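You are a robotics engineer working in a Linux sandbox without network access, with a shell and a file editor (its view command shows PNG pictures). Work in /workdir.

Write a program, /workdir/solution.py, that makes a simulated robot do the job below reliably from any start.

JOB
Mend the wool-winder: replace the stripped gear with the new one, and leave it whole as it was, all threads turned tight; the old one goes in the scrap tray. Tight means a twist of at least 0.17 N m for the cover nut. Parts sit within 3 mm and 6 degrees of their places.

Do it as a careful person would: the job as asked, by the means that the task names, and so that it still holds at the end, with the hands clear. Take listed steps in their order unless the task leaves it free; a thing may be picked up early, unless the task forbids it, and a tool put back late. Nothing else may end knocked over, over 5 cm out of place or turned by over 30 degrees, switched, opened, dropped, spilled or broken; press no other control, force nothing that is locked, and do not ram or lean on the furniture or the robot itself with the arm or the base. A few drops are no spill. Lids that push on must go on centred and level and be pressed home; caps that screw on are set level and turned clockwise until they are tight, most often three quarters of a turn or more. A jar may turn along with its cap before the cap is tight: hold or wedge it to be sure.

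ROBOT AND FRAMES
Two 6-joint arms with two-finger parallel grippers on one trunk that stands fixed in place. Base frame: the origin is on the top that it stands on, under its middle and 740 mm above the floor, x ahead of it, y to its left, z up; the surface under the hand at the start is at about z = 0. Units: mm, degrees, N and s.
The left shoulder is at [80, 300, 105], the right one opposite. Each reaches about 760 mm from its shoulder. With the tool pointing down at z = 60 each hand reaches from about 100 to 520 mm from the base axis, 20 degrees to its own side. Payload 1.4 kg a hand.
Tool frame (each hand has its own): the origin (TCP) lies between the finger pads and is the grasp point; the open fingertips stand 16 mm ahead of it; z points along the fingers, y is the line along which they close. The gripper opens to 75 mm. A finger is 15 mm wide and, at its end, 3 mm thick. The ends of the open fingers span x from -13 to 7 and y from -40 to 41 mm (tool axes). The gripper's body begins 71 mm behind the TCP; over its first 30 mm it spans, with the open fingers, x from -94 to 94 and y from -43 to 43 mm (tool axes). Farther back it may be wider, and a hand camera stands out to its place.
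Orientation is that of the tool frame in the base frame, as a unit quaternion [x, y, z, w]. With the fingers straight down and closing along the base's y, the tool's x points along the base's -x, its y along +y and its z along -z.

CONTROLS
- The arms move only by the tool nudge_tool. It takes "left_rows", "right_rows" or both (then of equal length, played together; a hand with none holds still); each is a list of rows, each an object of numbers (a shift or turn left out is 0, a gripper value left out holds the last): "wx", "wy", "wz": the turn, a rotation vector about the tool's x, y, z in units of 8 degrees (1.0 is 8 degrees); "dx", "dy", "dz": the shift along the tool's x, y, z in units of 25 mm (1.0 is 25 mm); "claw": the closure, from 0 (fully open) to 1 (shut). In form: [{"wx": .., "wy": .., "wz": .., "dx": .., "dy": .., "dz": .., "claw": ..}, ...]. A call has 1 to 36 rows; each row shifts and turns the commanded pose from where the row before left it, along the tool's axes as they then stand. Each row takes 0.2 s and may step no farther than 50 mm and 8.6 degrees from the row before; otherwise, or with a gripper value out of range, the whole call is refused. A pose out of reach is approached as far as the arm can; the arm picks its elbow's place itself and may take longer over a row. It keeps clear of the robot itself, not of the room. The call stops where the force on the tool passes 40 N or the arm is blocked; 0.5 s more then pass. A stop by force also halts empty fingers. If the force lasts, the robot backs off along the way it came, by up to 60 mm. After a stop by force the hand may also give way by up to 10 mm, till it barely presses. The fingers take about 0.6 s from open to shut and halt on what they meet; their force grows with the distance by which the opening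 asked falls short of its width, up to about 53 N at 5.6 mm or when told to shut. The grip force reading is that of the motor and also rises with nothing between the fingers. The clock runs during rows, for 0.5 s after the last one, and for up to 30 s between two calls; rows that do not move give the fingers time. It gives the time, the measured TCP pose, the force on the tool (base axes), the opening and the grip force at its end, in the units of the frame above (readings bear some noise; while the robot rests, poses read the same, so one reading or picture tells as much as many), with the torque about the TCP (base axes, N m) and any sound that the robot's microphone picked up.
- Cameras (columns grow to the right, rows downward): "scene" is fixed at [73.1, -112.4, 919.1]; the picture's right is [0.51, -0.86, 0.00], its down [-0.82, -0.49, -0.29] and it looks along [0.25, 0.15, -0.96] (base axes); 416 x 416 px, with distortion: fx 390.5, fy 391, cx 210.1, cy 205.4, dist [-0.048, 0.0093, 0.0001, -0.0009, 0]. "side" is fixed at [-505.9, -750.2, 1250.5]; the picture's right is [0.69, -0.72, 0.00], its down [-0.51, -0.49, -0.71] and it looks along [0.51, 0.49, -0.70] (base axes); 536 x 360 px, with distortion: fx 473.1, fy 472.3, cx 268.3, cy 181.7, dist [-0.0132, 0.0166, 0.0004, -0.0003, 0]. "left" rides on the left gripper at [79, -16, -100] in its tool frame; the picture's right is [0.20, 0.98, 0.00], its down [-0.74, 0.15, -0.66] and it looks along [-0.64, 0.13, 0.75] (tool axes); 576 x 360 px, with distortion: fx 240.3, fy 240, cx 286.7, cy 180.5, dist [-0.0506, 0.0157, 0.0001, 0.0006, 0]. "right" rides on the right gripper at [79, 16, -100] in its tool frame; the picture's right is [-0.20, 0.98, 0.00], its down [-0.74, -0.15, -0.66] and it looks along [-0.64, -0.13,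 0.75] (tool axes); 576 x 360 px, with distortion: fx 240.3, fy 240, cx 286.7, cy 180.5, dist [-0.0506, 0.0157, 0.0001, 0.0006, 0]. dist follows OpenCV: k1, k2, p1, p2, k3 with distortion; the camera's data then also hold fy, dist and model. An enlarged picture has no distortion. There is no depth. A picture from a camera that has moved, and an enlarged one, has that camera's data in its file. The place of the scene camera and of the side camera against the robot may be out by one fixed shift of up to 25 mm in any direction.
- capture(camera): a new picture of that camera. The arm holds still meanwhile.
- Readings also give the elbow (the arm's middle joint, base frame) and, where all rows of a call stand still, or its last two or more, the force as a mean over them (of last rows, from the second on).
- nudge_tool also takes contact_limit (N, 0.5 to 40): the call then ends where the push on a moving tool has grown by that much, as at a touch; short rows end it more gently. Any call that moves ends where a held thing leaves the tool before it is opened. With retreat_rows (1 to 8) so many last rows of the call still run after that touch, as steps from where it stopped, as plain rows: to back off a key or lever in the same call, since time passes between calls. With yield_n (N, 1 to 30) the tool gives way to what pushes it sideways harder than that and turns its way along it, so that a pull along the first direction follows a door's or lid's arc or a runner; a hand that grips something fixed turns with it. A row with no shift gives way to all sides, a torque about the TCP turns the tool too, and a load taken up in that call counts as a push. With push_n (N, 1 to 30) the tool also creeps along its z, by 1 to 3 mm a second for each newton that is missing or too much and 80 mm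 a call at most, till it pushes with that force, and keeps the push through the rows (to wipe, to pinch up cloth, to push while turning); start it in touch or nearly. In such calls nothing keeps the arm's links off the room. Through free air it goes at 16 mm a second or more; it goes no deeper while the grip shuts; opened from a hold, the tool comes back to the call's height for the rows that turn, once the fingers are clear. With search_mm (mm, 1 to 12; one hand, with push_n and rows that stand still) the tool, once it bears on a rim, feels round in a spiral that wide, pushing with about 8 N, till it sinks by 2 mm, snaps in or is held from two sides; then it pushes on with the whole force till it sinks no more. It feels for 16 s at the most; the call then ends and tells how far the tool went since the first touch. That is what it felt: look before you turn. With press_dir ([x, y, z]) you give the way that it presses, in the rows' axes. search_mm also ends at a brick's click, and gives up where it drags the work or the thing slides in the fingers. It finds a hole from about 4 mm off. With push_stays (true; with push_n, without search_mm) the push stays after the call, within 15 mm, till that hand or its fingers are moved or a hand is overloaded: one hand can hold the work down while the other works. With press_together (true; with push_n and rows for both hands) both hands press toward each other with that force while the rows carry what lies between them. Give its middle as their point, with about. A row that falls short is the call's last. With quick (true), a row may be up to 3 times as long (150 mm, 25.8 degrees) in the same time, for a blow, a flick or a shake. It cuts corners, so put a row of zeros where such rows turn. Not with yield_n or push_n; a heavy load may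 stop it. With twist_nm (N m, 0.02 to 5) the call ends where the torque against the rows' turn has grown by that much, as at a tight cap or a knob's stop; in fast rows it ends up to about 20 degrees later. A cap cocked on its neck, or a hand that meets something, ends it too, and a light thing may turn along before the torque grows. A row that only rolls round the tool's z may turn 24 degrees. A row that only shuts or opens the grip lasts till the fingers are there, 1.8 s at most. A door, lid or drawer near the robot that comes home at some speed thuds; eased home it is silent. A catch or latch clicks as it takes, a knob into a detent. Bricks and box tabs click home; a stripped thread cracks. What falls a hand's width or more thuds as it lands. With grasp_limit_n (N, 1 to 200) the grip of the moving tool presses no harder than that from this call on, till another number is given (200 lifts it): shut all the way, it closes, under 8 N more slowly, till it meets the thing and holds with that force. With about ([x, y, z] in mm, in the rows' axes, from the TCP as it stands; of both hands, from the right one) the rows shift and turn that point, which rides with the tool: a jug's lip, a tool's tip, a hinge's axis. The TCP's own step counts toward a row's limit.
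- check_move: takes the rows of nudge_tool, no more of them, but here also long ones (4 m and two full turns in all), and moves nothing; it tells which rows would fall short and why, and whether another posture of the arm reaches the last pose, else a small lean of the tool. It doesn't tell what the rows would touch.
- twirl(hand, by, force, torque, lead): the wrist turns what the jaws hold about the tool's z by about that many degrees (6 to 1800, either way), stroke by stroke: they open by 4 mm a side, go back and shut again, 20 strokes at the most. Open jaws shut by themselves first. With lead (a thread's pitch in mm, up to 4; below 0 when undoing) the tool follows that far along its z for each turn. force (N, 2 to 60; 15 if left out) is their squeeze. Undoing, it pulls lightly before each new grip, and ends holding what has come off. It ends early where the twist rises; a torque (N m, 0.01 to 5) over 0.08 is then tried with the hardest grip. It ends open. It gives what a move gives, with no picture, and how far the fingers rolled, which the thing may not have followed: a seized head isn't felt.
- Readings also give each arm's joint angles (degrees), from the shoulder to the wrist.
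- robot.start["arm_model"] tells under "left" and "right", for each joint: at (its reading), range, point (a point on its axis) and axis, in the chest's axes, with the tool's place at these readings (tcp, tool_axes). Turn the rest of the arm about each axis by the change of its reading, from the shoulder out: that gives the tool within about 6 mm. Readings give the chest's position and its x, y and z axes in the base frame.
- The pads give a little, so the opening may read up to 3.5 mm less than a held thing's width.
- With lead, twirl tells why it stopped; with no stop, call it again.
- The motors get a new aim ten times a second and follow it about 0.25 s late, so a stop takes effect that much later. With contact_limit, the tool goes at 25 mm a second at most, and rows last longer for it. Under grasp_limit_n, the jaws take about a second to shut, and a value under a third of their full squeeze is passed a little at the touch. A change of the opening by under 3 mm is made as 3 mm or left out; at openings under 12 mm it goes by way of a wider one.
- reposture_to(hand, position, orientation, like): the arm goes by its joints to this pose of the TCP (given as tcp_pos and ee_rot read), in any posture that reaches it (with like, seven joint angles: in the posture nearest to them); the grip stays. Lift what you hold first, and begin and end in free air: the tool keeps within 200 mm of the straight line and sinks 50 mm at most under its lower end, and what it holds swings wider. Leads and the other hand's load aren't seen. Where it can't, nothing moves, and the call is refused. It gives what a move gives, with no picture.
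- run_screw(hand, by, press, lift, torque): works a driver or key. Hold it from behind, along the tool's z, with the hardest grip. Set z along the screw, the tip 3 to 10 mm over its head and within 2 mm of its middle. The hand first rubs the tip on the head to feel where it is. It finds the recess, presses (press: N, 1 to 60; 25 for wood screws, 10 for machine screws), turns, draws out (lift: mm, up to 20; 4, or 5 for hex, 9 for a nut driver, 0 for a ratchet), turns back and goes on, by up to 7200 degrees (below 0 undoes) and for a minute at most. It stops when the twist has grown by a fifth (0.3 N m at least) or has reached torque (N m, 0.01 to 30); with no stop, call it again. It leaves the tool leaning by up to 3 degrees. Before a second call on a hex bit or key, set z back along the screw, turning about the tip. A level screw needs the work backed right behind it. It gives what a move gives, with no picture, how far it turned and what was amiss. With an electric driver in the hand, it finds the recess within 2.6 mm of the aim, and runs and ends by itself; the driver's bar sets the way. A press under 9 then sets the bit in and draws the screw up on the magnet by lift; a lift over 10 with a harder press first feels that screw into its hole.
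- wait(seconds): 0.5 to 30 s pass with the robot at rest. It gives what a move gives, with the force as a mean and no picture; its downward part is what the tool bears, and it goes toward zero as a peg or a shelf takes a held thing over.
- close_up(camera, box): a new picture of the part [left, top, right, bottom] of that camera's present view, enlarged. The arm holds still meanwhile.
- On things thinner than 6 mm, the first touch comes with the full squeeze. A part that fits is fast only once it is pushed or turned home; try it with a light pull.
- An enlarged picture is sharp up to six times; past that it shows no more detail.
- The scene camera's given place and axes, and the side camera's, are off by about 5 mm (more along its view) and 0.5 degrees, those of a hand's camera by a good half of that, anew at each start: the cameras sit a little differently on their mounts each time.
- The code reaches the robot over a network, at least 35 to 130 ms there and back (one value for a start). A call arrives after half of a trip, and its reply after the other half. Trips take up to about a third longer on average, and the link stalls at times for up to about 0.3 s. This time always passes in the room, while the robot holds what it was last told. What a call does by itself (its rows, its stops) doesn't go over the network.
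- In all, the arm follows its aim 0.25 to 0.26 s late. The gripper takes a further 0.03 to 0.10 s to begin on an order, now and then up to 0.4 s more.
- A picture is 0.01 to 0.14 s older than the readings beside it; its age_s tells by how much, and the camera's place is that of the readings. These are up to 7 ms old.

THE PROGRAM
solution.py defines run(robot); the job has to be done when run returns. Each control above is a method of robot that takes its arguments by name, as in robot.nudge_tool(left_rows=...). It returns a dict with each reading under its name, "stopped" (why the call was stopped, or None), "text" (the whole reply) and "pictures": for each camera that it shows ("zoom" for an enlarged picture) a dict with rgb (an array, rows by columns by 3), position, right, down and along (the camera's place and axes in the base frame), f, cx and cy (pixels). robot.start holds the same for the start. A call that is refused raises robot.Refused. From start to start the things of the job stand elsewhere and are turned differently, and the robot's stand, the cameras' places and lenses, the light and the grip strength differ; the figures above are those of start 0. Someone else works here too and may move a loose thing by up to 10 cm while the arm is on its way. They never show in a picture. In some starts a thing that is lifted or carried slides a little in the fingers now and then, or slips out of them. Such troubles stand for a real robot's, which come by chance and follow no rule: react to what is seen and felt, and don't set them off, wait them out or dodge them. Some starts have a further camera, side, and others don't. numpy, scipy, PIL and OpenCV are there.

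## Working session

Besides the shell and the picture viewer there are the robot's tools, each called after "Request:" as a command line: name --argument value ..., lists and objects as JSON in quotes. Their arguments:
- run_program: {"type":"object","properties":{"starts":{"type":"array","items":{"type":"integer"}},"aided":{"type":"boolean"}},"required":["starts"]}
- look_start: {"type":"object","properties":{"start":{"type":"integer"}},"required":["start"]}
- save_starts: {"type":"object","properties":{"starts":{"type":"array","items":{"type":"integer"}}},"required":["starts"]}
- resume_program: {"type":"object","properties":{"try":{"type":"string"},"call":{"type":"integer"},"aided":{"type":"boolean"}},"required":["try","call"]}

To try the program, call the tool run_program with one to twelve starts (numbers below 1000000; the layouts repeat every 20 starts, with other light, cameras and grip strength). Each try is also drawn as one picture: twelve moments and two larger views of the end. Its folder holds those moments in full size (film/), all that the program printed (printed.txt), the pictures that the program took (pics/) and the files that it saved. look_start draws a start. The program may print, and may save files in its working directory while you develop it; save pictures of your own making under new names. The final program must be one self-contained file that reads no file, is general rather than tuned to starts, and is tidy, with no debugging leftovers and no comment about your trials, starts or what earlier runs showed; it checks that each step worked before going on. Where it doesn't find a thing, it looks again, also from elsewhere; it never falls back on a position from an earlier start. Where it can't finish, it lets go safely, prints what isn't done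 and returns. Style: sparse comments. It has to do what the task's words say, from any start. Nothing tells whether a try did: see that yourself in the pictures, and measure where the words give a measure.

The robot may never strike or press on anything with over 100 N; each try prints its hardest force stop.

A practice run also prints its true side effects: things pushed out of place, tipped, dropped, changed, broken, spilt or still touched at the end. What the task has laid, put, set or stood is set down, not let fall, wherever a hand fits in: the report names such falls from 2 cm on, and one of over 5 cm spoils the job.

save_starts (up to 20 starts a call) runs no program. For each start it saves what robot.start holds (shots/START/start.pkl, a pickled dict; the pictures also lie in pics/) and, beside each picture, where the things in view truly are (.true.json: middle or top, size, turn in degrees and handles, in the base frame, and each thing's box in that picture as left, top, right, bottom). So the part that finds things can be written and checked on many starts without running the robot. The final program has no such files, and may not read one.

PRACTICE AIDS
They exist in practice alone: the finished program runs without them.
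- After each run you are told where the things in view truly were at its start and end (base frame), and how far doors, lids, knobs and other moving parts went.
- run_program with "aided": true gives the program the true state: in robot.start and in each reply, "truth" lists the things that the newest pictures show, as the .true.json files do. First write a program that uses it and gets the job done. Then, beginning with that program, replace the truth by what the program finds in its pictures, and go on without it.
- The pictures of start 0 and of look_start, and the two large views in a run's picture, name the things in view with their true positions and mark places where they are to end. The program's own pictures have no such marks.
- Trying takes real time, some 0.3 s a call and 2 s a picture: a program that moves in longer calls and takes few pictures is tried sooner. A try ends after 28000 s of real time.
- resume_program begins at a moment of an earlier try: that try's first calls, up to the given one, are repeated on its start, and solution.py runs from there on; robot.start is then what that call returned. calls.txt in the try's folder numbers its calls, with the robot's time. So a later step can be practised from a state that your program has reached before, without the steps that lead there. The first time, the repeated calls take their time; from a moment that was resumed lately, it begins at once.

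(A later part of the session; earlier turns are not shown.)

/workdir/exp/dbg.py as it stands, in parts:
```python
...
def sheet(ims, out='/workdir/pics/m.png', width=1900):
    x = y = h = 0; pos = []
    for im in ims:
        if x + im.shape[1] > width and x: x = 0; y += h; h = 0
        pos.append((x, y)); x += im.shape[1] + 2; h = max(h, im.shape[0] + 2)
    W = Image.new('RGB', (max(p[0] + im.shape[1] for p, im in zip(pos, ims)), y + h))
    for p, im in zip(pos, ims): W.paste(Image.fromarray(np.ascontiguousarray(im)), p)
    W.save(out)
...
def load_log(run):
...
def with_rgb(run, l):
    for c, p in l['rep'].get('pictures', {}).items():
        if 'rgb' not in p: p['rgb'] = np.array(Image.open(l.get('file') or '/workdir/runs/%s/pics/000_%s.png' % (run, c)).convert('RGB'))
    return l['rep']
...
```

```bash
cd /workdir && cat exp/harness.py exp/full.py exp/dbg.py exp/mock.py; cat /tmp/sub.py /tmp/dry.sh /tmp/lf.py; ls /tmp/*.py; ls runs
```

```text
# ================= development harness (not part of the final program)
import pickle, time, sys, os, types
np.set_printoptions(precision=2, suppress=True, linewidth=200)
OUT = open('dev.txt', 'a') if not globals().get('OFFLINE') else sys.stdout
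def say(*a, skip=False):
    if not skip: print(*a, file=OUT); OUT.flush()
class Logged:
    def __init__(s, robot, n=0):
        s.r, s.n, s.log, s.truth, s.start, s.Refused, s.t = robot, n, [], {}, robot.start, robot.Refused, 0
        s.keep('start', {}, robot.start, 0)
    def keep(s, name, kw, rep, dt):
        for t in rep.get('truth') or []: s.truth[t['name']] = t
        r = dict(rep); s.t = r.get('time_s', s.t)
        r['pictures'] = {c: {k: v for k, v in p.items() if k != 'rgb'} for c, p in (rep.get('pictures') or {}).items()}
        with open('log.pkl', 'ab') as f: pickle.dump(dict(n=s.n, name=name, kw=kw, rep=r, dt=dt), f)
        s.last = rep
    def __getattr__(s, name):
        def call(**kw):
            t = time.time(); rep = getattr(s.r, name)(**kw); s.n += 1
            s.keep(name, kw, rep, time.time() - t)
            if name == 'nudge_tool' and 'out of reach' in rep['text']: say('      [%d] %s' % (s.n, rep['text'][rep['text'].find('out of reach') + 47:][:200].split(chr(10))[0]))
            if rep.get('stopped') or rep.get('heard'): say('      [%d] %s heard=%s' % (s.n, (rep.get('stopped') or '')[:110], rep.get('heard')))
            return rep
        return call
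def _register():
    m = types.ModuleType('sol_dev'); sys.modules['sol_dev'] = m
    for k, v in list(globals().items()):
        if isinstance(v, type) and v.__module__ in (__name__, 'sol_dev', 'builtins') and k[0].isupper() and v.__name__ == k:
            v.__module__ = 'sol_dev'; setattr(m, k, v)
def checkpoint(job, tag=''):
    _register()
    class P(pickle.Pickler):
        def persistent_id(s, o): return 'robot' if isinstance(o, Logged) else None
    with open('ck_%04d.pkl' % job.robot.n, 'wb') as f: P(f).dump(job)
    say('== checkpoint', job.robot.n, tag, 't=%.0f' % job.robot.t)
def restore(run, n, robot):
    _register()
    class U(pickle.Unpickler):
        def persistent_load(s, p): return robot
    return U(open('/workdir/runs/%s/ck_%04d.pkl' % (run, n), 'rb')).load()
def tell(job, *names, cam='left'):
    r = job.robot.capture(camera=cam)
    for t in r.get('truth') or []:
        if any(n in t['name'] for n in names): say('      truth', t['name'], t.get('centre'), t['yaw'], t.get('tilt'), t.get('foot_top_z'))
def brief(T): return '(%.1f %.1f %.1f yaw %.1f tilt %.1f)' % (*T[:3, 3], yaw_of(T @ downward((0, 0, 0), 0)) if T[2, 2] < 0 else yaw_of(T), min(tilt_of(T), 180 - tilt_of(T)))
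def record(arm, aim):
    with open('stiff.pkl', 'ab') as f: pickle.dump((arm.name, arm.reading_for(aim, arm.q)[1], arm.q, arm.force, arm.torque), f)
def resumed(robot, run, n):
    job = restore(run, n, Logged(robot, n))
    start = pickle.load(open('/workdir/shots/%d/start.pkl' % (int(run.split('start')[1].split('_')[0]) % 20), 'rb'))
    fresh = Job(types.SimpleNamespace(start=start))
    for a, b in [(job, fresh), *zip(job.arms, fresh.arms), *zip(job.parts, fresh.parts)]:
        for k, v in vars(b).items():
            if not hasattr(a, k): setattr(a, k, v)
    return job
def keep_sheets(job, part, point, sheets):
    if globals().get('OFFLINE'): return
    checkpoint(job, 'sheets %s %s' % (part.name, point))
    with open('sheets.pkl', 'ab') as f:
        pickle.dump(dict(n=job.robot.n, index=job.parts.index(part), point=point, cameras=[inv(s.back) for s in sheets]), f)
def keep_fit(job, arm, part, fit):
    if globals().get('OFFLINE'): return
    with open('fits.pkl', 'ab') as f:
        pickle.dump(dict(n=job.robot.n, name=part.name, holder=getattr(part.holder, 'name', part.holder), T=fit.T, guess=inv(arm.camera()) @ job.pose_of(part), views=len(fit.probes), camera=arm.camera(),
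             tools=[(a.pose(), a.width) for a in job.arms], poses=[job.pose_of(p) for p in job.parts], index=job.parts.index(part), match=fit.match,
             dots=[(p.view.project(put(fit.T, p.rows[:, :3])), p.weigh(fit.T, 0.3)[1]) for p in fit.probes]), f)


def run(robot):
    job = Job(Logged(robot))
    job.work(job.plan())
import pickle, glob, sys, time
from PIL import Image
for f in sorted(glob.glob('/workdir/src/[a-z]_*.py')): exec(compile(open(f).read(), f, 'exec'))
np.set_printoptions(precision=2, suppress=True, linewidth=170)
def show(fit, k=0, scale=2.0, crop=True):
    p = fit.probes[k]; v = p.view
    im = cv2.resize(v.rgb, None, fx=scale, fy=scale, interpolation=cv2.INTER_CUBIC)
    uv = (v.project(put(fit.T, p.rows[:, :3])) + .5) * scale - .5
    t = p.weigh(fit.T, 0.3)[1]
    for q, w in zip(uv, t):
        cv2.circle(im, tuple(np.int32(q * 16)), 16, (255, 255, 0) if w > .5 else (255, 0, 255), -1, cv2.LINE_AA, 4)
    if crop:
        lo = np.maximum(uv.min(0) - 25, 0).astype(int); hi = (uv.max(0) + 25).astype(int)
        im = im[lo[1]:hi[1], lo[0]:hi[0]]
    return im
def wire(im, v, T, solid, scale, col=(0, 255, 255)):
    uv = (v.project(put(T, solid.points)) + .5) * scale - .5
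    cv2.polylines(im, [cv2.convexHull(np.int32(uv * 16))], True, col, 1, cv2.LINE_AA, 4)
def sheet(ims, out='/workdir/pics/m.png', width=1900):
    x = y = h = 0; pos = []
    for im in ims:
        if x + im.shape[1] > width and x: x = 0; y += h; h = 0
        pos.append((x, y)); x += im.shape[1] + 2; h = max(h, im.shape[0] + 2)
    W = Image.new('RGB', (max(p[0] + im.shape[1] for p, im in zip(pos, ims)), y + h))
    for p, im in zip(pos, ims): W.paste(Image.fromarray(np.ascontiguousarray(im)), p)
    W.save(out)
def shots(run, h='left'):
    """groups of pictures at one hand pose: (index, reading, [views], truth)"""
    L = pickle.load(open(f'/workdir/runs/{run}/log.pkl', 'rb')); out = []; last = None; fresh = True
    for i, l in enumerate(L):
        r = l['rep']
        if h + '_tcp_pos' in r: last = r; fresh = True
        if l['kw'].get('camera') == h:
            if fresh: out.append((i, last, [], r.get('truth'))); fresh = False
            out[-1][2].append(View(list(r['pictures'].values())[0]))
    return out
def tool_of(r, h='left'): return frame(r[h + '_tcp_pos'], Rotation.from_quat(r[h + '_ee_rot']).as_matrix())
OFFLINE = True
os_ = __import__('os')
exec(compile(open('/workdir/exp/harness.py').read(), 'harness', 'exec'))
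def load_log(run):
    L = []
    with open(f'/workdir/runs/{run}/log.pkl', 'rb') as f:
        while True:
            try: L.append(pickle.load(f))
            except EOFError: break
    files = sorted(glob.glob(f'/workdir/runs/{run}/pics/*.png'), key=lambda f: int(f.split('/')[-1].split('_')[0]))
    todo = [l for l in L[1:] if l['rep']['pictures']]
    later = [f for f in files if not f.split('/')[-1].startswith('000_')]
    if not 0 <= len(later) - len(todo) <= 1: print('pictures', len(later), 'calls', len(todo))
    for l, f in zip(todo, later[-len(todo):] if len(later) > len(todo) else later): l['file'] = f
    return L
def with_rgb(run, l):
    for c, p in l['rep'].get('pictures', {}).items():
        if 'rgb' not in p: p['rgb'] = np.array(Image.open(l.get('file') or '/workdir/runs/%s/pics/000_%s.png' % (run, c)).convert('RGB'))
    return l['rep']
class Replay:
    """gives the logged replies in order"""
    Refused = RuntimeError
    def __init__(s, run, n=0):
        s.run, s.L, s.n, s.t = run, {l['n']: l for l in load_log(run)}, n, 0
        s.start = with_rgb(run, s.L[0]) if 0 in s.L else None
    def __getattr__(s, name):
        def call(**kw):
            s.n += 1; l = s.L[s.n]; assert l['name'] == name, (s.n, l['name'], name)
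            s.last = with_rgb(s.run, l); return s.last
        return call
def replay(run, n): return restore(run, n, Replay(run, n))
import json
def truths(s):
    def things(f):
        j = json.load(open(f)); return j if isinstance(j, list) else j['things']
    return {t['name']: t for f in sorted(glob.glob(f'/workdir/shots/{s}/pics/*.true.json')) for t in things(f) if 'centre' in t and t['centre'][2] > 0}
def true_job(s, robot=None):
    st = pickle.load(open(f'/workdir/shots/{s}/start.pkl', 'rb')); T = truths(s)
    job = Job(robot or types.SimpleNamespace(start=st)); P = lambda n, z: flat(*T[n]['centre'][:2], z, T[n]['yaw'])
    job.belief.set_winder(P('winder base', 0)); job.board = P('project board', 6); job.tray.T = P('scrap tray', 6); job.new.T = P('new gear', 6); job.scene_shift = np.eye(4)
    return job
def rectify(view, T, z, centre, half, scale=10, gain=1.0, circles=()):
    """top view of the plane z of the body whose pose in the camera is T"""
    n = int(2 * half * scale); g = (np.arange(n) + .5) / scale - half
    X, Y = np.meshgrid(centre[0] + g, centre[1] - g)
    uv = view.project(put(T, np.stack([X, Y, 0 * X + z], -1))).astype(np.float32)
    im = cv2.remap(view.rgb, uv[..., 0], uv[..., 1], cv2.INTER_CUBIC)
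    im = (255 * (im / 255.) ** (1 / gain)).astype(np.uint8)
    for r in circles: cv2.circle(im, (n * 8 - 8, n * 8 - 8), int(r * scale * 16), (255, 0, 255), 1, cv2.LINE_AA, 4)
    return im
def sightings(run, ns, extra=None):
    """for checkpoints followed by sight_winder: (fit, views at that pose)"""
    out = []
    for n in ns:
        job = replay(run, n); arm = job.left; L = job.robot.L; views = []; k = n + 1
        while k in L and L[k]['name'] in ('capture', 'close_up'):
            views.append(View(list(with_rgb(run, L[k])['pictures'].values())[0])); k += 1
        arm.read = views[0].T @ inv(arm.mount)
        out.append((job, views))
    return out
exec(open('/workdir/exp/dbg.py').read())
import traceback
say = lambda *a, **k: None
checkpoint = tell = lambda *a, **k: None
class Mock:
    Refused = RuntimeError
    def __init__(s, st):
        s.start, s.n, s.t, s.notes, s.job = st, 0, 0, [], None
        s.state = {k: v for k, v in st.items() if k.startswith(('left_', 'right_'))}; s.step = ''; s.high = {}; s.foot = 999
    def check_move(s, **kw): return {'text': 'every row is in reach'}
    def nudge_tool(s, left_rows=None, right_rows=None, **kw):
        job = s.job; s.n += 1
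        arm = job.left if left_rows else job.right; rows = left_rows or right_rows; T, q, w = arm.read, arm.q, arm.width; worst = 99; poses = []
        for r in rows:
            v = np.array([r.get(k, 0) for k in ('dx', 'dy', 'dz', 'wx', 'wy', 'wz')]) * (25, 25, 25, 8, 8, 8)
            assert norm(v[:3]) <= 50 and norm(v[3:]) <= 8.6
            T = T @ twist(v); q2 = arm.chain.solve(T, q); q = q if q2 is None else q2; worst = min(worst, -50 if q2 is None else arm.chain.slack(q)); poses.append(T)
            if 'claw' in r: w = 75 * (1 - r['claw']); w = (arm.gripped if arm.held else s.gripped) if r['claw'] == 1 else w
            if arm.held:
                P = put(T @ arm.held.T, arm.held.skin); s.high[arm.held.name] = max(s.high.get(arm.held.name, 0), P[:, 2].min())
                s.foot = min(s.foot, *(norm(P[:, :2] - a.foot, axis=1).min() for a in job.arms))
        s.t += 0.5 + 0.2 * len(rows)
        if worst < 0: s.notes.append('%s %s limit %.0f at %s' % (s.step, arm.name, worst, brief(T)))
        c = job.clearance(arm.other.skin(), poses, w, None, 30)
        if c < 8: s.notes.append('%s hands %.0f' % (s.step, c))
        if len(rows) > 3 and not s.quiet:
            skip = [p for p in job.parts if norm((job.pose_of(p) - T)[:2, 3]) < 4 or norm((job.pose_of(p) - poses[0])[:2, 3]) < 4 or p is s.target]
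            c = job.clearance(job.obstacles(arm, skip), poses[1:], w)
            if c < 1.5: s.notes.append('%s %s clearance %.1f at %s' % (s.step, arm.name, c, brief(poses[0]) + brief(T) + str([p.name for p in job.parts if p.holder is not arm and job.clearance(put(job.pose_of(p), p.skin), poses[1:], w) < 1.5])))
            if arm.held and norm((T - poses[0])[:2, 3]) > 15:
                c = job.clearance(job.obstacles(arm), poses[1:], w, arm.held)
                if c < 2: s.notes.append('%s %s load clearance %.1f at %s' % (s.step, arm.name, c, brief(poses[0]) + brief(T)))
        h = arm.name + '_'
        s.state.update({h + 'tcp_pos': T[:3, 3], h + 'ee_rot': Rotation.from_matrix(T[:3, :3]).as_quat(), h + 'grip_width': w, h + 'joint angles': np.insert(q, 2, 0), 'right_force': [0, 0, 20]})
        return dict(s.state, stopped=None, heard='')
    gripped, quiet, target = 0, False, None
def mock_job(s):
    st = pickle.load(open(f'/workdir/shots/{s}/start.pkl', 'rb')); robot = Mock(st); job = robot.job = true_job(s, robot)
    job.sight_winder = job.sight = job.spot = job.sight_tray = job.seated = lambda *a, **k: True
    job.look_round = lambda *a: None
    def grip(arm, part, width, force): robot.gripped = arm.gripped = width; arm.jaws(0); robot.gripped = 0
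    job.grip = grip; turn_nut = job.turn_nut
    def turning(nut, T, by, push=0, **kw):
        r = turn_nut(nut, T, by); job.left.torque = np.array([0, 0, 0.4 * (nut.T[2, 3] < NUT_FOOT - 0.01 and by < 0)]); return r
    job.turn_nut = turning; job.nut_comes_off = lambda nut: job.lift(job.left, 11)
    job.seated = lambda p: max(job.off_seat(p)[:2]) < 2.8
    for arm in job.arms:
        def lower(T, beyond, arm=arm):
            robot.quiet = True; arm.go(raised(T, THREAD * (arm.held in job.nuts and T[2, 3] > 50)), 5); robot.quiet = False; return 0
        def bear(T, force, at=0, arm=arm): arm.heard += 'pop snap'; arm.strain = T, T
        arm.lower, arm.bear, arm.find_fingertips, arm.look = lower, bear, lambda: True, lambda *a, **k: [None]
    return job
def dry(s):
    job = mock_job(s); t0 = time.time(); places = []
    job.withdraw()
    for what, step, *things in job.plan()[1:]:
        job.robot.step = what[:18]
        try: step(*things)
        except Setback as e: job.robot.notes.append('%s SETBACK %s' % (what, e)); break
        if things and things[0].holder is None: places.append('%s(%.0f,%.0f)' % (things[0].name.split()[-1], *things[0].T[:2, 3]))
    else: job.withdraw()
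    print(s, 'calls', job.robot.n, 't %.0f' % job.robot.t, 'cpu %.0f' % (time.time() - t0), *places)
    print('    high', {k.split()[-1] + k[0]: int(v) for k, v in job.robot.high.items()}, 'foot %.0f' % job.robot.foot)
    for n in list(dict.fromkeys(job.robot.notes))[:6]: print('    ', n)
    return job
if __name__ == '__main__' and sys.argv[1:]:
    for s in sys.argv[1:]: dry(int(s)); sys.stdout.flush()
def sub(path, a, b, count=1):
    path = path if path.startswith('/') else '/workdir/' + path
    s = open(path).read()
    assert a in s, (path, a)
    open(path, 'w').write(s.replace(a, b, count))
cd /workdir; export OMP_NUM_THREADS=1; python3 exp/mock.py $1 > /tmp/m1.txt 2>&1 & python3 exp/mock.py $2 > /tmp/m2.txt 2>&1; wait; cat /tmp/m1.txt /tmp/m2.txt | cut -c1-200
exec(open('/workdir/exp/dbg.py').read())
def lifted_calls(run):
    L = load_log(run); out = []
    for i, l in enumerate(L):
        if l['name'] == 'capture' and L[i-1]['name'] == 'nudge_tool' and L[i-1]['kw'].get('contact_limit') == 8 and L[i-1]['rep']['left_grip_width'] < 26 and L[i-1]['rep']['left_grip_width'] > 22: out.append(l['n'])
    return {l['n']: l for l in L}, out
def at(run, L, n):
    ck = max(int(f[-8:-4]) for f in glob.glob(f'/workdir/runs/{run}/ck_*.pkl') if int(f[-8:-4]) < n)
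    R = Replay.__new__(Replay); R.run, R.L, R.n, R.t, R.start = run, L, n - 1, 0, None
    job = restore(run, ck, R)
    k = n - 1
    while L[k]['name'] != 'nudge_tool': k -= 1
    for a in job.arms: a.note(L[k]['rep'])
    return job
if __name__ == '__main__':
    ims = []
    for run in sys.argv[1:]:
        L, ns = lifted_calls(run)
        for n in ns[:3]:
            job = at(run, L, n); arm = job.left
            nut = min(job.nuts, key=lambda p: norm((job.pose_of(p) - arm.pose())[:2, 3]))
            job.assign(nut, arm, flat(*arm.pose()[:2, 3], arm.pose()[2, 3] - 21))
            views = []; k = n
            while L[k]['name'] in ('capture', 'close_up') and len(views) < 4 and (k == n or L[k]['name'] == 'close_up'): views.append(View(list(with_rgb(run, L[k])['pictures'].values())[0])); k += 1
            arm.look = lambda *a, **k: views; arm.read = views[0].T @ inv(arm.mount)
            keep = []; F = Fit
            def Fit(*a, **k): keep.append(F(*a, **k)); return keep[-1]
            fit, c, v = job.fit_winder(arm); Fit = F
            f = fit or keep[0]
            print(run, n, job.nuts.index(nut), len(views), '%.2f' % f.match, f.count, '%.1f' % ((arm.camera() @ f.T @ nut.seat)[2, 3] - NUT_FOOT))
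            if len(ims) < 12 and (f.match < 0.7): ims += [show(f, k, 0.8, False) for k in range(len(f.probes))]
    if ims: sheet(ims)
/tmp/a.py
/tmp/a1.py
/tmp/a2.py
/tmp/a3.py
/tmp/a4.py
/tmp/a5.py
/tmp/b.py
/tmp/c.py
/tmp/c1.py
/tmp/d.py
/tmp/d1.py
/tmp/d2.py
/tmp/e.py
/tmp/ed1.py
/tmp/ed2.py
/tmp/ed3.py
/tmp/ed4.py
/tmp/f.py
/tmp/g.py
/tmp/gf.py
/tmp/h.py
/tmp/lf.py
/tmp/os1.py
/tmp/os2.py
/tmp/s.py
/tmp/st.py
/tmp/sub.py
/tmp/tx.py
002_start0
003_start0
004_start0
005_start0
006_start0
007_start0
007_start11
007_start5
008_start0
008_start12
008_start19
009_start0
009_start12
009_start19
010_start0
011_start0
012_start0
013_start1
013_start12
013_start13
013_start14
013_start17
013_start18
013_start2
013_start3
013_start4
013_start6
013_start7
013_start9
014_start20
014_start21
014_start22
014_start23
014_start24
014_start25
014_start26
014_start27
014_start28
014_start29
014_start34
014_start39
015_start21
015_start22
015_start23
015_start25
015_start27
015_start30
015_start31
015_start32
015_start33
015_start35
015_start36
015_start39
016_start35
```

```bash
cd /workdir && cat exp/e10.py; ls runs/016_start35 | head -30; cat runs/016_start35/dev.txt | cut -c1-220 | head -60; cat show.sh; cat /tmp/a4.py /tmp/a5.py /tmp/a1.py
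```

```text
def run(robot):
    import re
    job = Job(Logged(robot)); out = []
    for arm in job.arms:
      for az in ((-80, -45, -15, 20) if arm is job.left else (15, 70)):
        for z in (30, 65, 110, 155):
            line = []
            for roll in (-110, -80, -50, -25, 0, 25, 50, 80, 110):
                def pose(r): return downward(put(flat(*arm.foot, z, az), (r, 0, 0)), az + roll)
                radii = np.linspace(230, 70, 33)
                lead = arm.line(arm.pose(), pose(235), 900, 200)
                try: rows = arm.rows(lead + [pose(r) for r in radii], split=False)
                except Setback: line.append(-1); continue
                t = robot.check_move(**{arm.name + '_rows': rows})['text']
                m = re.search(r'row (\d+): ([^;]*);', t)
                k = int(m.group(1)) - len(lead) - 1 if m else None
                line.append('%s%s' % (int(radii[k]) if k is not None and k >= 0 else k, m.group(2).replace("the arm would meet the robot's body", '')[:7] if m else ''))
                out.append((arm.name, az, z, roll, line[-1], t))
            say(arm.name, az, z, *line)
    pickle.dump(out, open('guard.pkl', 'wb'))
calls.txt
dev.txt
film
film.png
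guard.pkl
log.pkl
pics
printed.txt
solution.py
left -80 30 -1 -1 -1 -1 155 95 130 155 160
left -80 65 145 150 140 135 135 90 130 150 150
left -80 110 110 100 95 80 90 75 95 105 110
left -80 155 160joint 4 135joint 4 115joint 4 110joint 4 105joint 4 105joint 4 115joint 4 135joint 4 160joint 4
left -45 30 140 130 125 150 155 95 100 125 135
left -45 65 130 120 115 135 135 75 100 120 130
left -45 110 110 105 95 80 90 75 95 105 110
left -45 155 160joint 4 135joint 4 115joint 4 110joint 4 105joint 4 105joint 4 115joint 4 135joint 4 160joint 4
left -15 30 135 125 105 150 155 90 100 125 135
left -15 65 130 120 100 130 135 75 100 120 130
left -15 110 110 100 95 80 90 75 95 105 110
left -15 155 160joint 4 135joint 4 115joint 4 105joint 4 105joint 4 105joint 4 115joint 4 135joint 4 160joint 4
left 20 30 135 125 105 155 155 90 100 125 135
left 20 65 130 120 100 135 135 75 100 120 130
left 20 110 110 105 95 80 90 75 95 105 110
left 20 155 160joint 4 135joint 4 120joint 4 105joint 4 105joint 4 110joint 4 115joint 4 135joint 4 160joint 4
right 15 30 135 125 100 95 155 150 105 125 135
right 15 65 130 120 100 75 135 130 100 120 130
right 15 110 110 105 95 75 90 80 95 105 110
right 15 155 160joint 4 135joint 4 115joint 4 105joint 4 105joint 4 110joint 4 115joint 4 135joint 4 160joint 4
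right 70 30 155 145 105 95 155 150 150 155 165
right 70 65 145 140 105 90 135 135 140 140 140
right 70 110 110 105 95 75 90 80 95 105 110
right 70 155 160joint 4 135joint 4 120joint 4 105joint 4 105joint 4 105joint 4 115joint 4 135joint 4 160joint 4
#!/bin/bash
# show.sh run [grep -v patterns]
R=$(ls -d /workdir/runs/$1* | head -1); tail -n 4 $R/printed.txt
sed 's/stopped in row \([0-9]*\) (\(left\|right\) hand): the force on the tool changed by as much as was asked.*heard/touch \1 heard/; s/ heard=None//; s/  */ /g; s/\[ /[/g' $R/dev.txt | cut -c1-${W:-170}
import sys
exec(open('/workdir/exp/dbg.py').read())
ims=[]
for a in sys.argv[1:]:
    run,ns=a.split(':'); L={l['n']:l for l in load_log(run)}
    for n in map(int,ns.split(',')):
        r=with_rgb(run,L[n]); im=list(r['pictures'].values())[0]['rgb'].copy()
        cv2.putText(im,'%s %d'%(run[4:],n),(4,16),0,.5,(255,0,255),1); ims.append(im)
sheet(ims,width=1750)
import sys
exec(open('/workdir/exp/dbg.py').read())
run,name=sys.argv[1:3]; L=load_log(run); last=None; tcp=None
for l in L:
    r=l['rep']
    if 'left_tcp_pos' in r: tcp=(r['left_tcp_pos'],r['right_tcp_pos'],r['time_s'])
    for t in r.get('truth') or []:
        if t['name']==name and 'centre' in t:
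            c=(t['centre'],t['yaw'],t['tilt'])
            if c!=last and t['foot_top_z'][0]<7: print(l['n'],l['name'],c,tcp,'prev seen',seen if last else '')
            last=c; seen=l['n']
import sys
exec(open('/workdir/exp/dbg.py').read())
run=sys.argv[1]; a,b=int(sys.argv[2]),int(sys.argv[3]); h=sys.argv[4] if len(sys.argv)>4 else 'left'
L={l['n']:l for l in load_log(run)}
for n in range(a,b+1):
    l=L[n]; r=l['rep']
    if h+'_tcp_pos' not in r or l['name']!='nudge_tool': print(n,l['name']); continue
    rows=l['kw'].get(h+'_rows') or []
    S=np.eye(4)
    for w in rows: S=S@twist(np.array([w.get(k,0) for k in ('dx','dy','dz','wx','wy','wz')])*(25,25,25,8,8,8))
    T=tool_of(r,h)
    print(n,len(rows),untwist(S),'claw %.2f'%rows[-1]['claw'] if rows and 'claw' in rows[-1] else '',{k:v for k,v in l['kw'].items() if 'rows' not in k},'| t%.1f'%r['time_s'],T[:3,3],'yaw %.0f'%tool_yaw(T),'F',r[h+'_force'],'M',r[h+'_wrist_torque'],'w',r[h+'_grip_width'],(r['stopped'] or '')[:40],r.get('heard') or '')
```

```bash
cd /workdir && python3 - <<'E'
import pickle
exec(open('/workdir/exp/dbg.py').read())
for run in ('015_start35','015_start27'):
    L=load_log(run)
    print(run,[l['n'] for l in L if l['kw'].get('camera')=='scene'])
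E
grep -n "candidates\|shapes\|SETBACK\|sheets" runs/015_start35/dev.txt | cut -c1-260 | head -40
```

```text
015_start35 [5, 353, 390, 425, 462, 496, 533]
015_start27 [5, 454, 489]
111:SETBACK the fingers have missed the cover nut
165:SETBACK the fingers have missed the cover nut
175:   candidates [('0.99', array([231.18,  84.73,  15.  ])), ('0.96', array([233.66,  86.6 ,  15.  ])), ('0.80', array([ 84.94, 308.29,  19.  ])), ('0.74', array([ 94.09, 429.5 ,  19.  ]))]
176:== checkpoint 360 sheets cover nut [231.18  84.73  15.  ] t=603
177:   shapes [('0.95', '(231.2 79.1 43.3 yaw 92.3 tilt 3.0)', '3'), ('0.87', '(236.5 73.7 49.0 yaw 88.9 tilt 68.5)', '68'), ('0.94', '(231.7 79.2 43.1 yaw 93.8 tilt 3.2)', '3'), ('0.95', '(231.8 79.3 43.1 yaw 91.0 tilt 3.5)', '4')]
188:SETBACK the cover nut is caught
194:   candidates [('1.09', array([235.18,  84.73,  15.  ])), ('1.05', array([233.66,  86.6 ,  15.  ])), ('0.67', array([358.66, -10.55,  19.  ])), ('0.56', array([ 84.27, 304.96,  19.  ]))]
195:== checkpoint 397 sheets cover nut [235.18  84.73  15.  ] t=657
196:   shapes [('0.98', '(232.2 78.5 43.1 yaw 78.5 tilt 2.0)', '2'), ('0.89', '(237.3 72.5 48.4 yaw 76.4 tilt 66.1)', '66'), ('0.99', '(232.4 78.1 42.8 yaw 78.1 tilt 0.4)', '0'), ('0.98', '(231.9 78.8 43.0 yaw 76.7 tilt 1.5)', '1')]
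207:SETBACK the cover nut is caught
213:   candidates [('1.02', array([235.18,  84.73,  15.  ])), ('1.01', array([237.  ,  85.94,  15.  ])), ('0.67', array([358.66, -10.55,  19.  ])), ('0.59', array([ 84.67, 306.16,  19.  ]))]
214:== checkpoint 432 sheets cover nut [235.18  84.73  15.  ] t=710
215:   shapes [('0.97', '(232.1 77.7 43.5 yaw 78.1 tilt 3.0)', '3'), ('0.87', '(237.6 72.8 48.2 yaw 75.7 tilt 64.7)', '65'), ('0.96', '(232.0 78.5 43.1 yaw 75.5 tilt 1.4)', '1'), ('0.97', '(232.5 78.0 43.6 yaw 77.7 tilt 2.3)', '2')]
226:SETBACK the cover nut is caught
232:   candidates [('1.03', array([235.18,  84.73,  15.  ])), ('1.02', array([237.  ,  85.94,  15.  ])), ('0.67', array([358.66, -10.55,  19.  ])), ('0.55', array([ 84.27, 304.96,  19.  ]))]
233:== checkpoint 469 sheets cover nut [235.18  84.73  15.  ] t=764
234:   shapes [('0.94', '(232.6 78.4 43.4 yaw 75.4 tilt 3.0)', '3'), ('0.86', '(238.7 73.0 49.0 yaw 73.4 tilt 69.4)', '69'), ('0.94', '(232.9 78.6 43.0 yaw 75.3 tilt 1.6)', '2'), ('0.93', '(233.0 79.2 42.9 yaw 72.7 tilt 1.3)', '1')]
246:SETBACK the cover nut is caught
252:   candidates [('1.05', array([235.18,  84.73,  15.  ])), ('1.03', array([237.  ,  85.94,  15.  ])), ('0.67', array([358.66, -10.55,  19.  ])), ('0.54', array([ 84.67, 306.16,  19.  ]))]
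253:== checkpoint 503 sheets cover nut [235.18  84.73  15.  ] t=819
254:   shapes [('0.97', '(232.9 79.0 42.7 yaw 80.9 tilt 0.0)', '0'), ('0.85', '(238.5 73.1 48.4 yaw 76.0 tilt 67.8)', '68'), ('0.94', '(232.9 78.6 42.5 yaw 80.1 tilt 2.7)', '3'), ('0.94', '(233.7 79.2 43.0 yaw 78.8 tilt 1.8)', '2')]
266:SETBACK the cover nut is caught
272:   candidates [('1.02', array([233.66,  86.6 ,  15.  ])), ('1.01', array([235.18,  84.73,  15.  ])), ('0.67', array([358.66, -10.55,  19.  ])), ('0.60', array([ 84.94, 308.29,  19.  ]))]
273:== checkpoint 540 sheets cover nut [233.66  86.6   15.  ] t=875
274:   shapes [('0.97', '(231.5 77.5 42.8 yaw 80.8 tilt 0.0)', '0'), ('0.89', '(237.6 71.2 48.6 yaw 78.4 tilt 70.5)', '70'), ('0.97', '(232.3 77.7 42.3 yaw 79.0 tilt 2.3)', '2'), ('0.83', '(224.8 72.0 53.4 yaw -24.5 tilt 77.5)', '102')]
286:SETBACK the hand does not get down to the cover nut
```

```bash
cd /workdir && python3 - <<'E'
exec(open('/workdir/exp/dbg.py').read())
ims=[]
for run,n in (('015_start35',353),('015_start27',454)):
    L={l['n']:l for l in load_log(run)}
    im=list(with_rgb(run,L[n])['pictures'].values())[0]['rgb']
    ims.append(cv2.resize(im,None,fx=2.2,fy=2.2,interpolation=cv2.INTER_CUBIC))
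sheet(ims)
E
```

```text
(no output)
```

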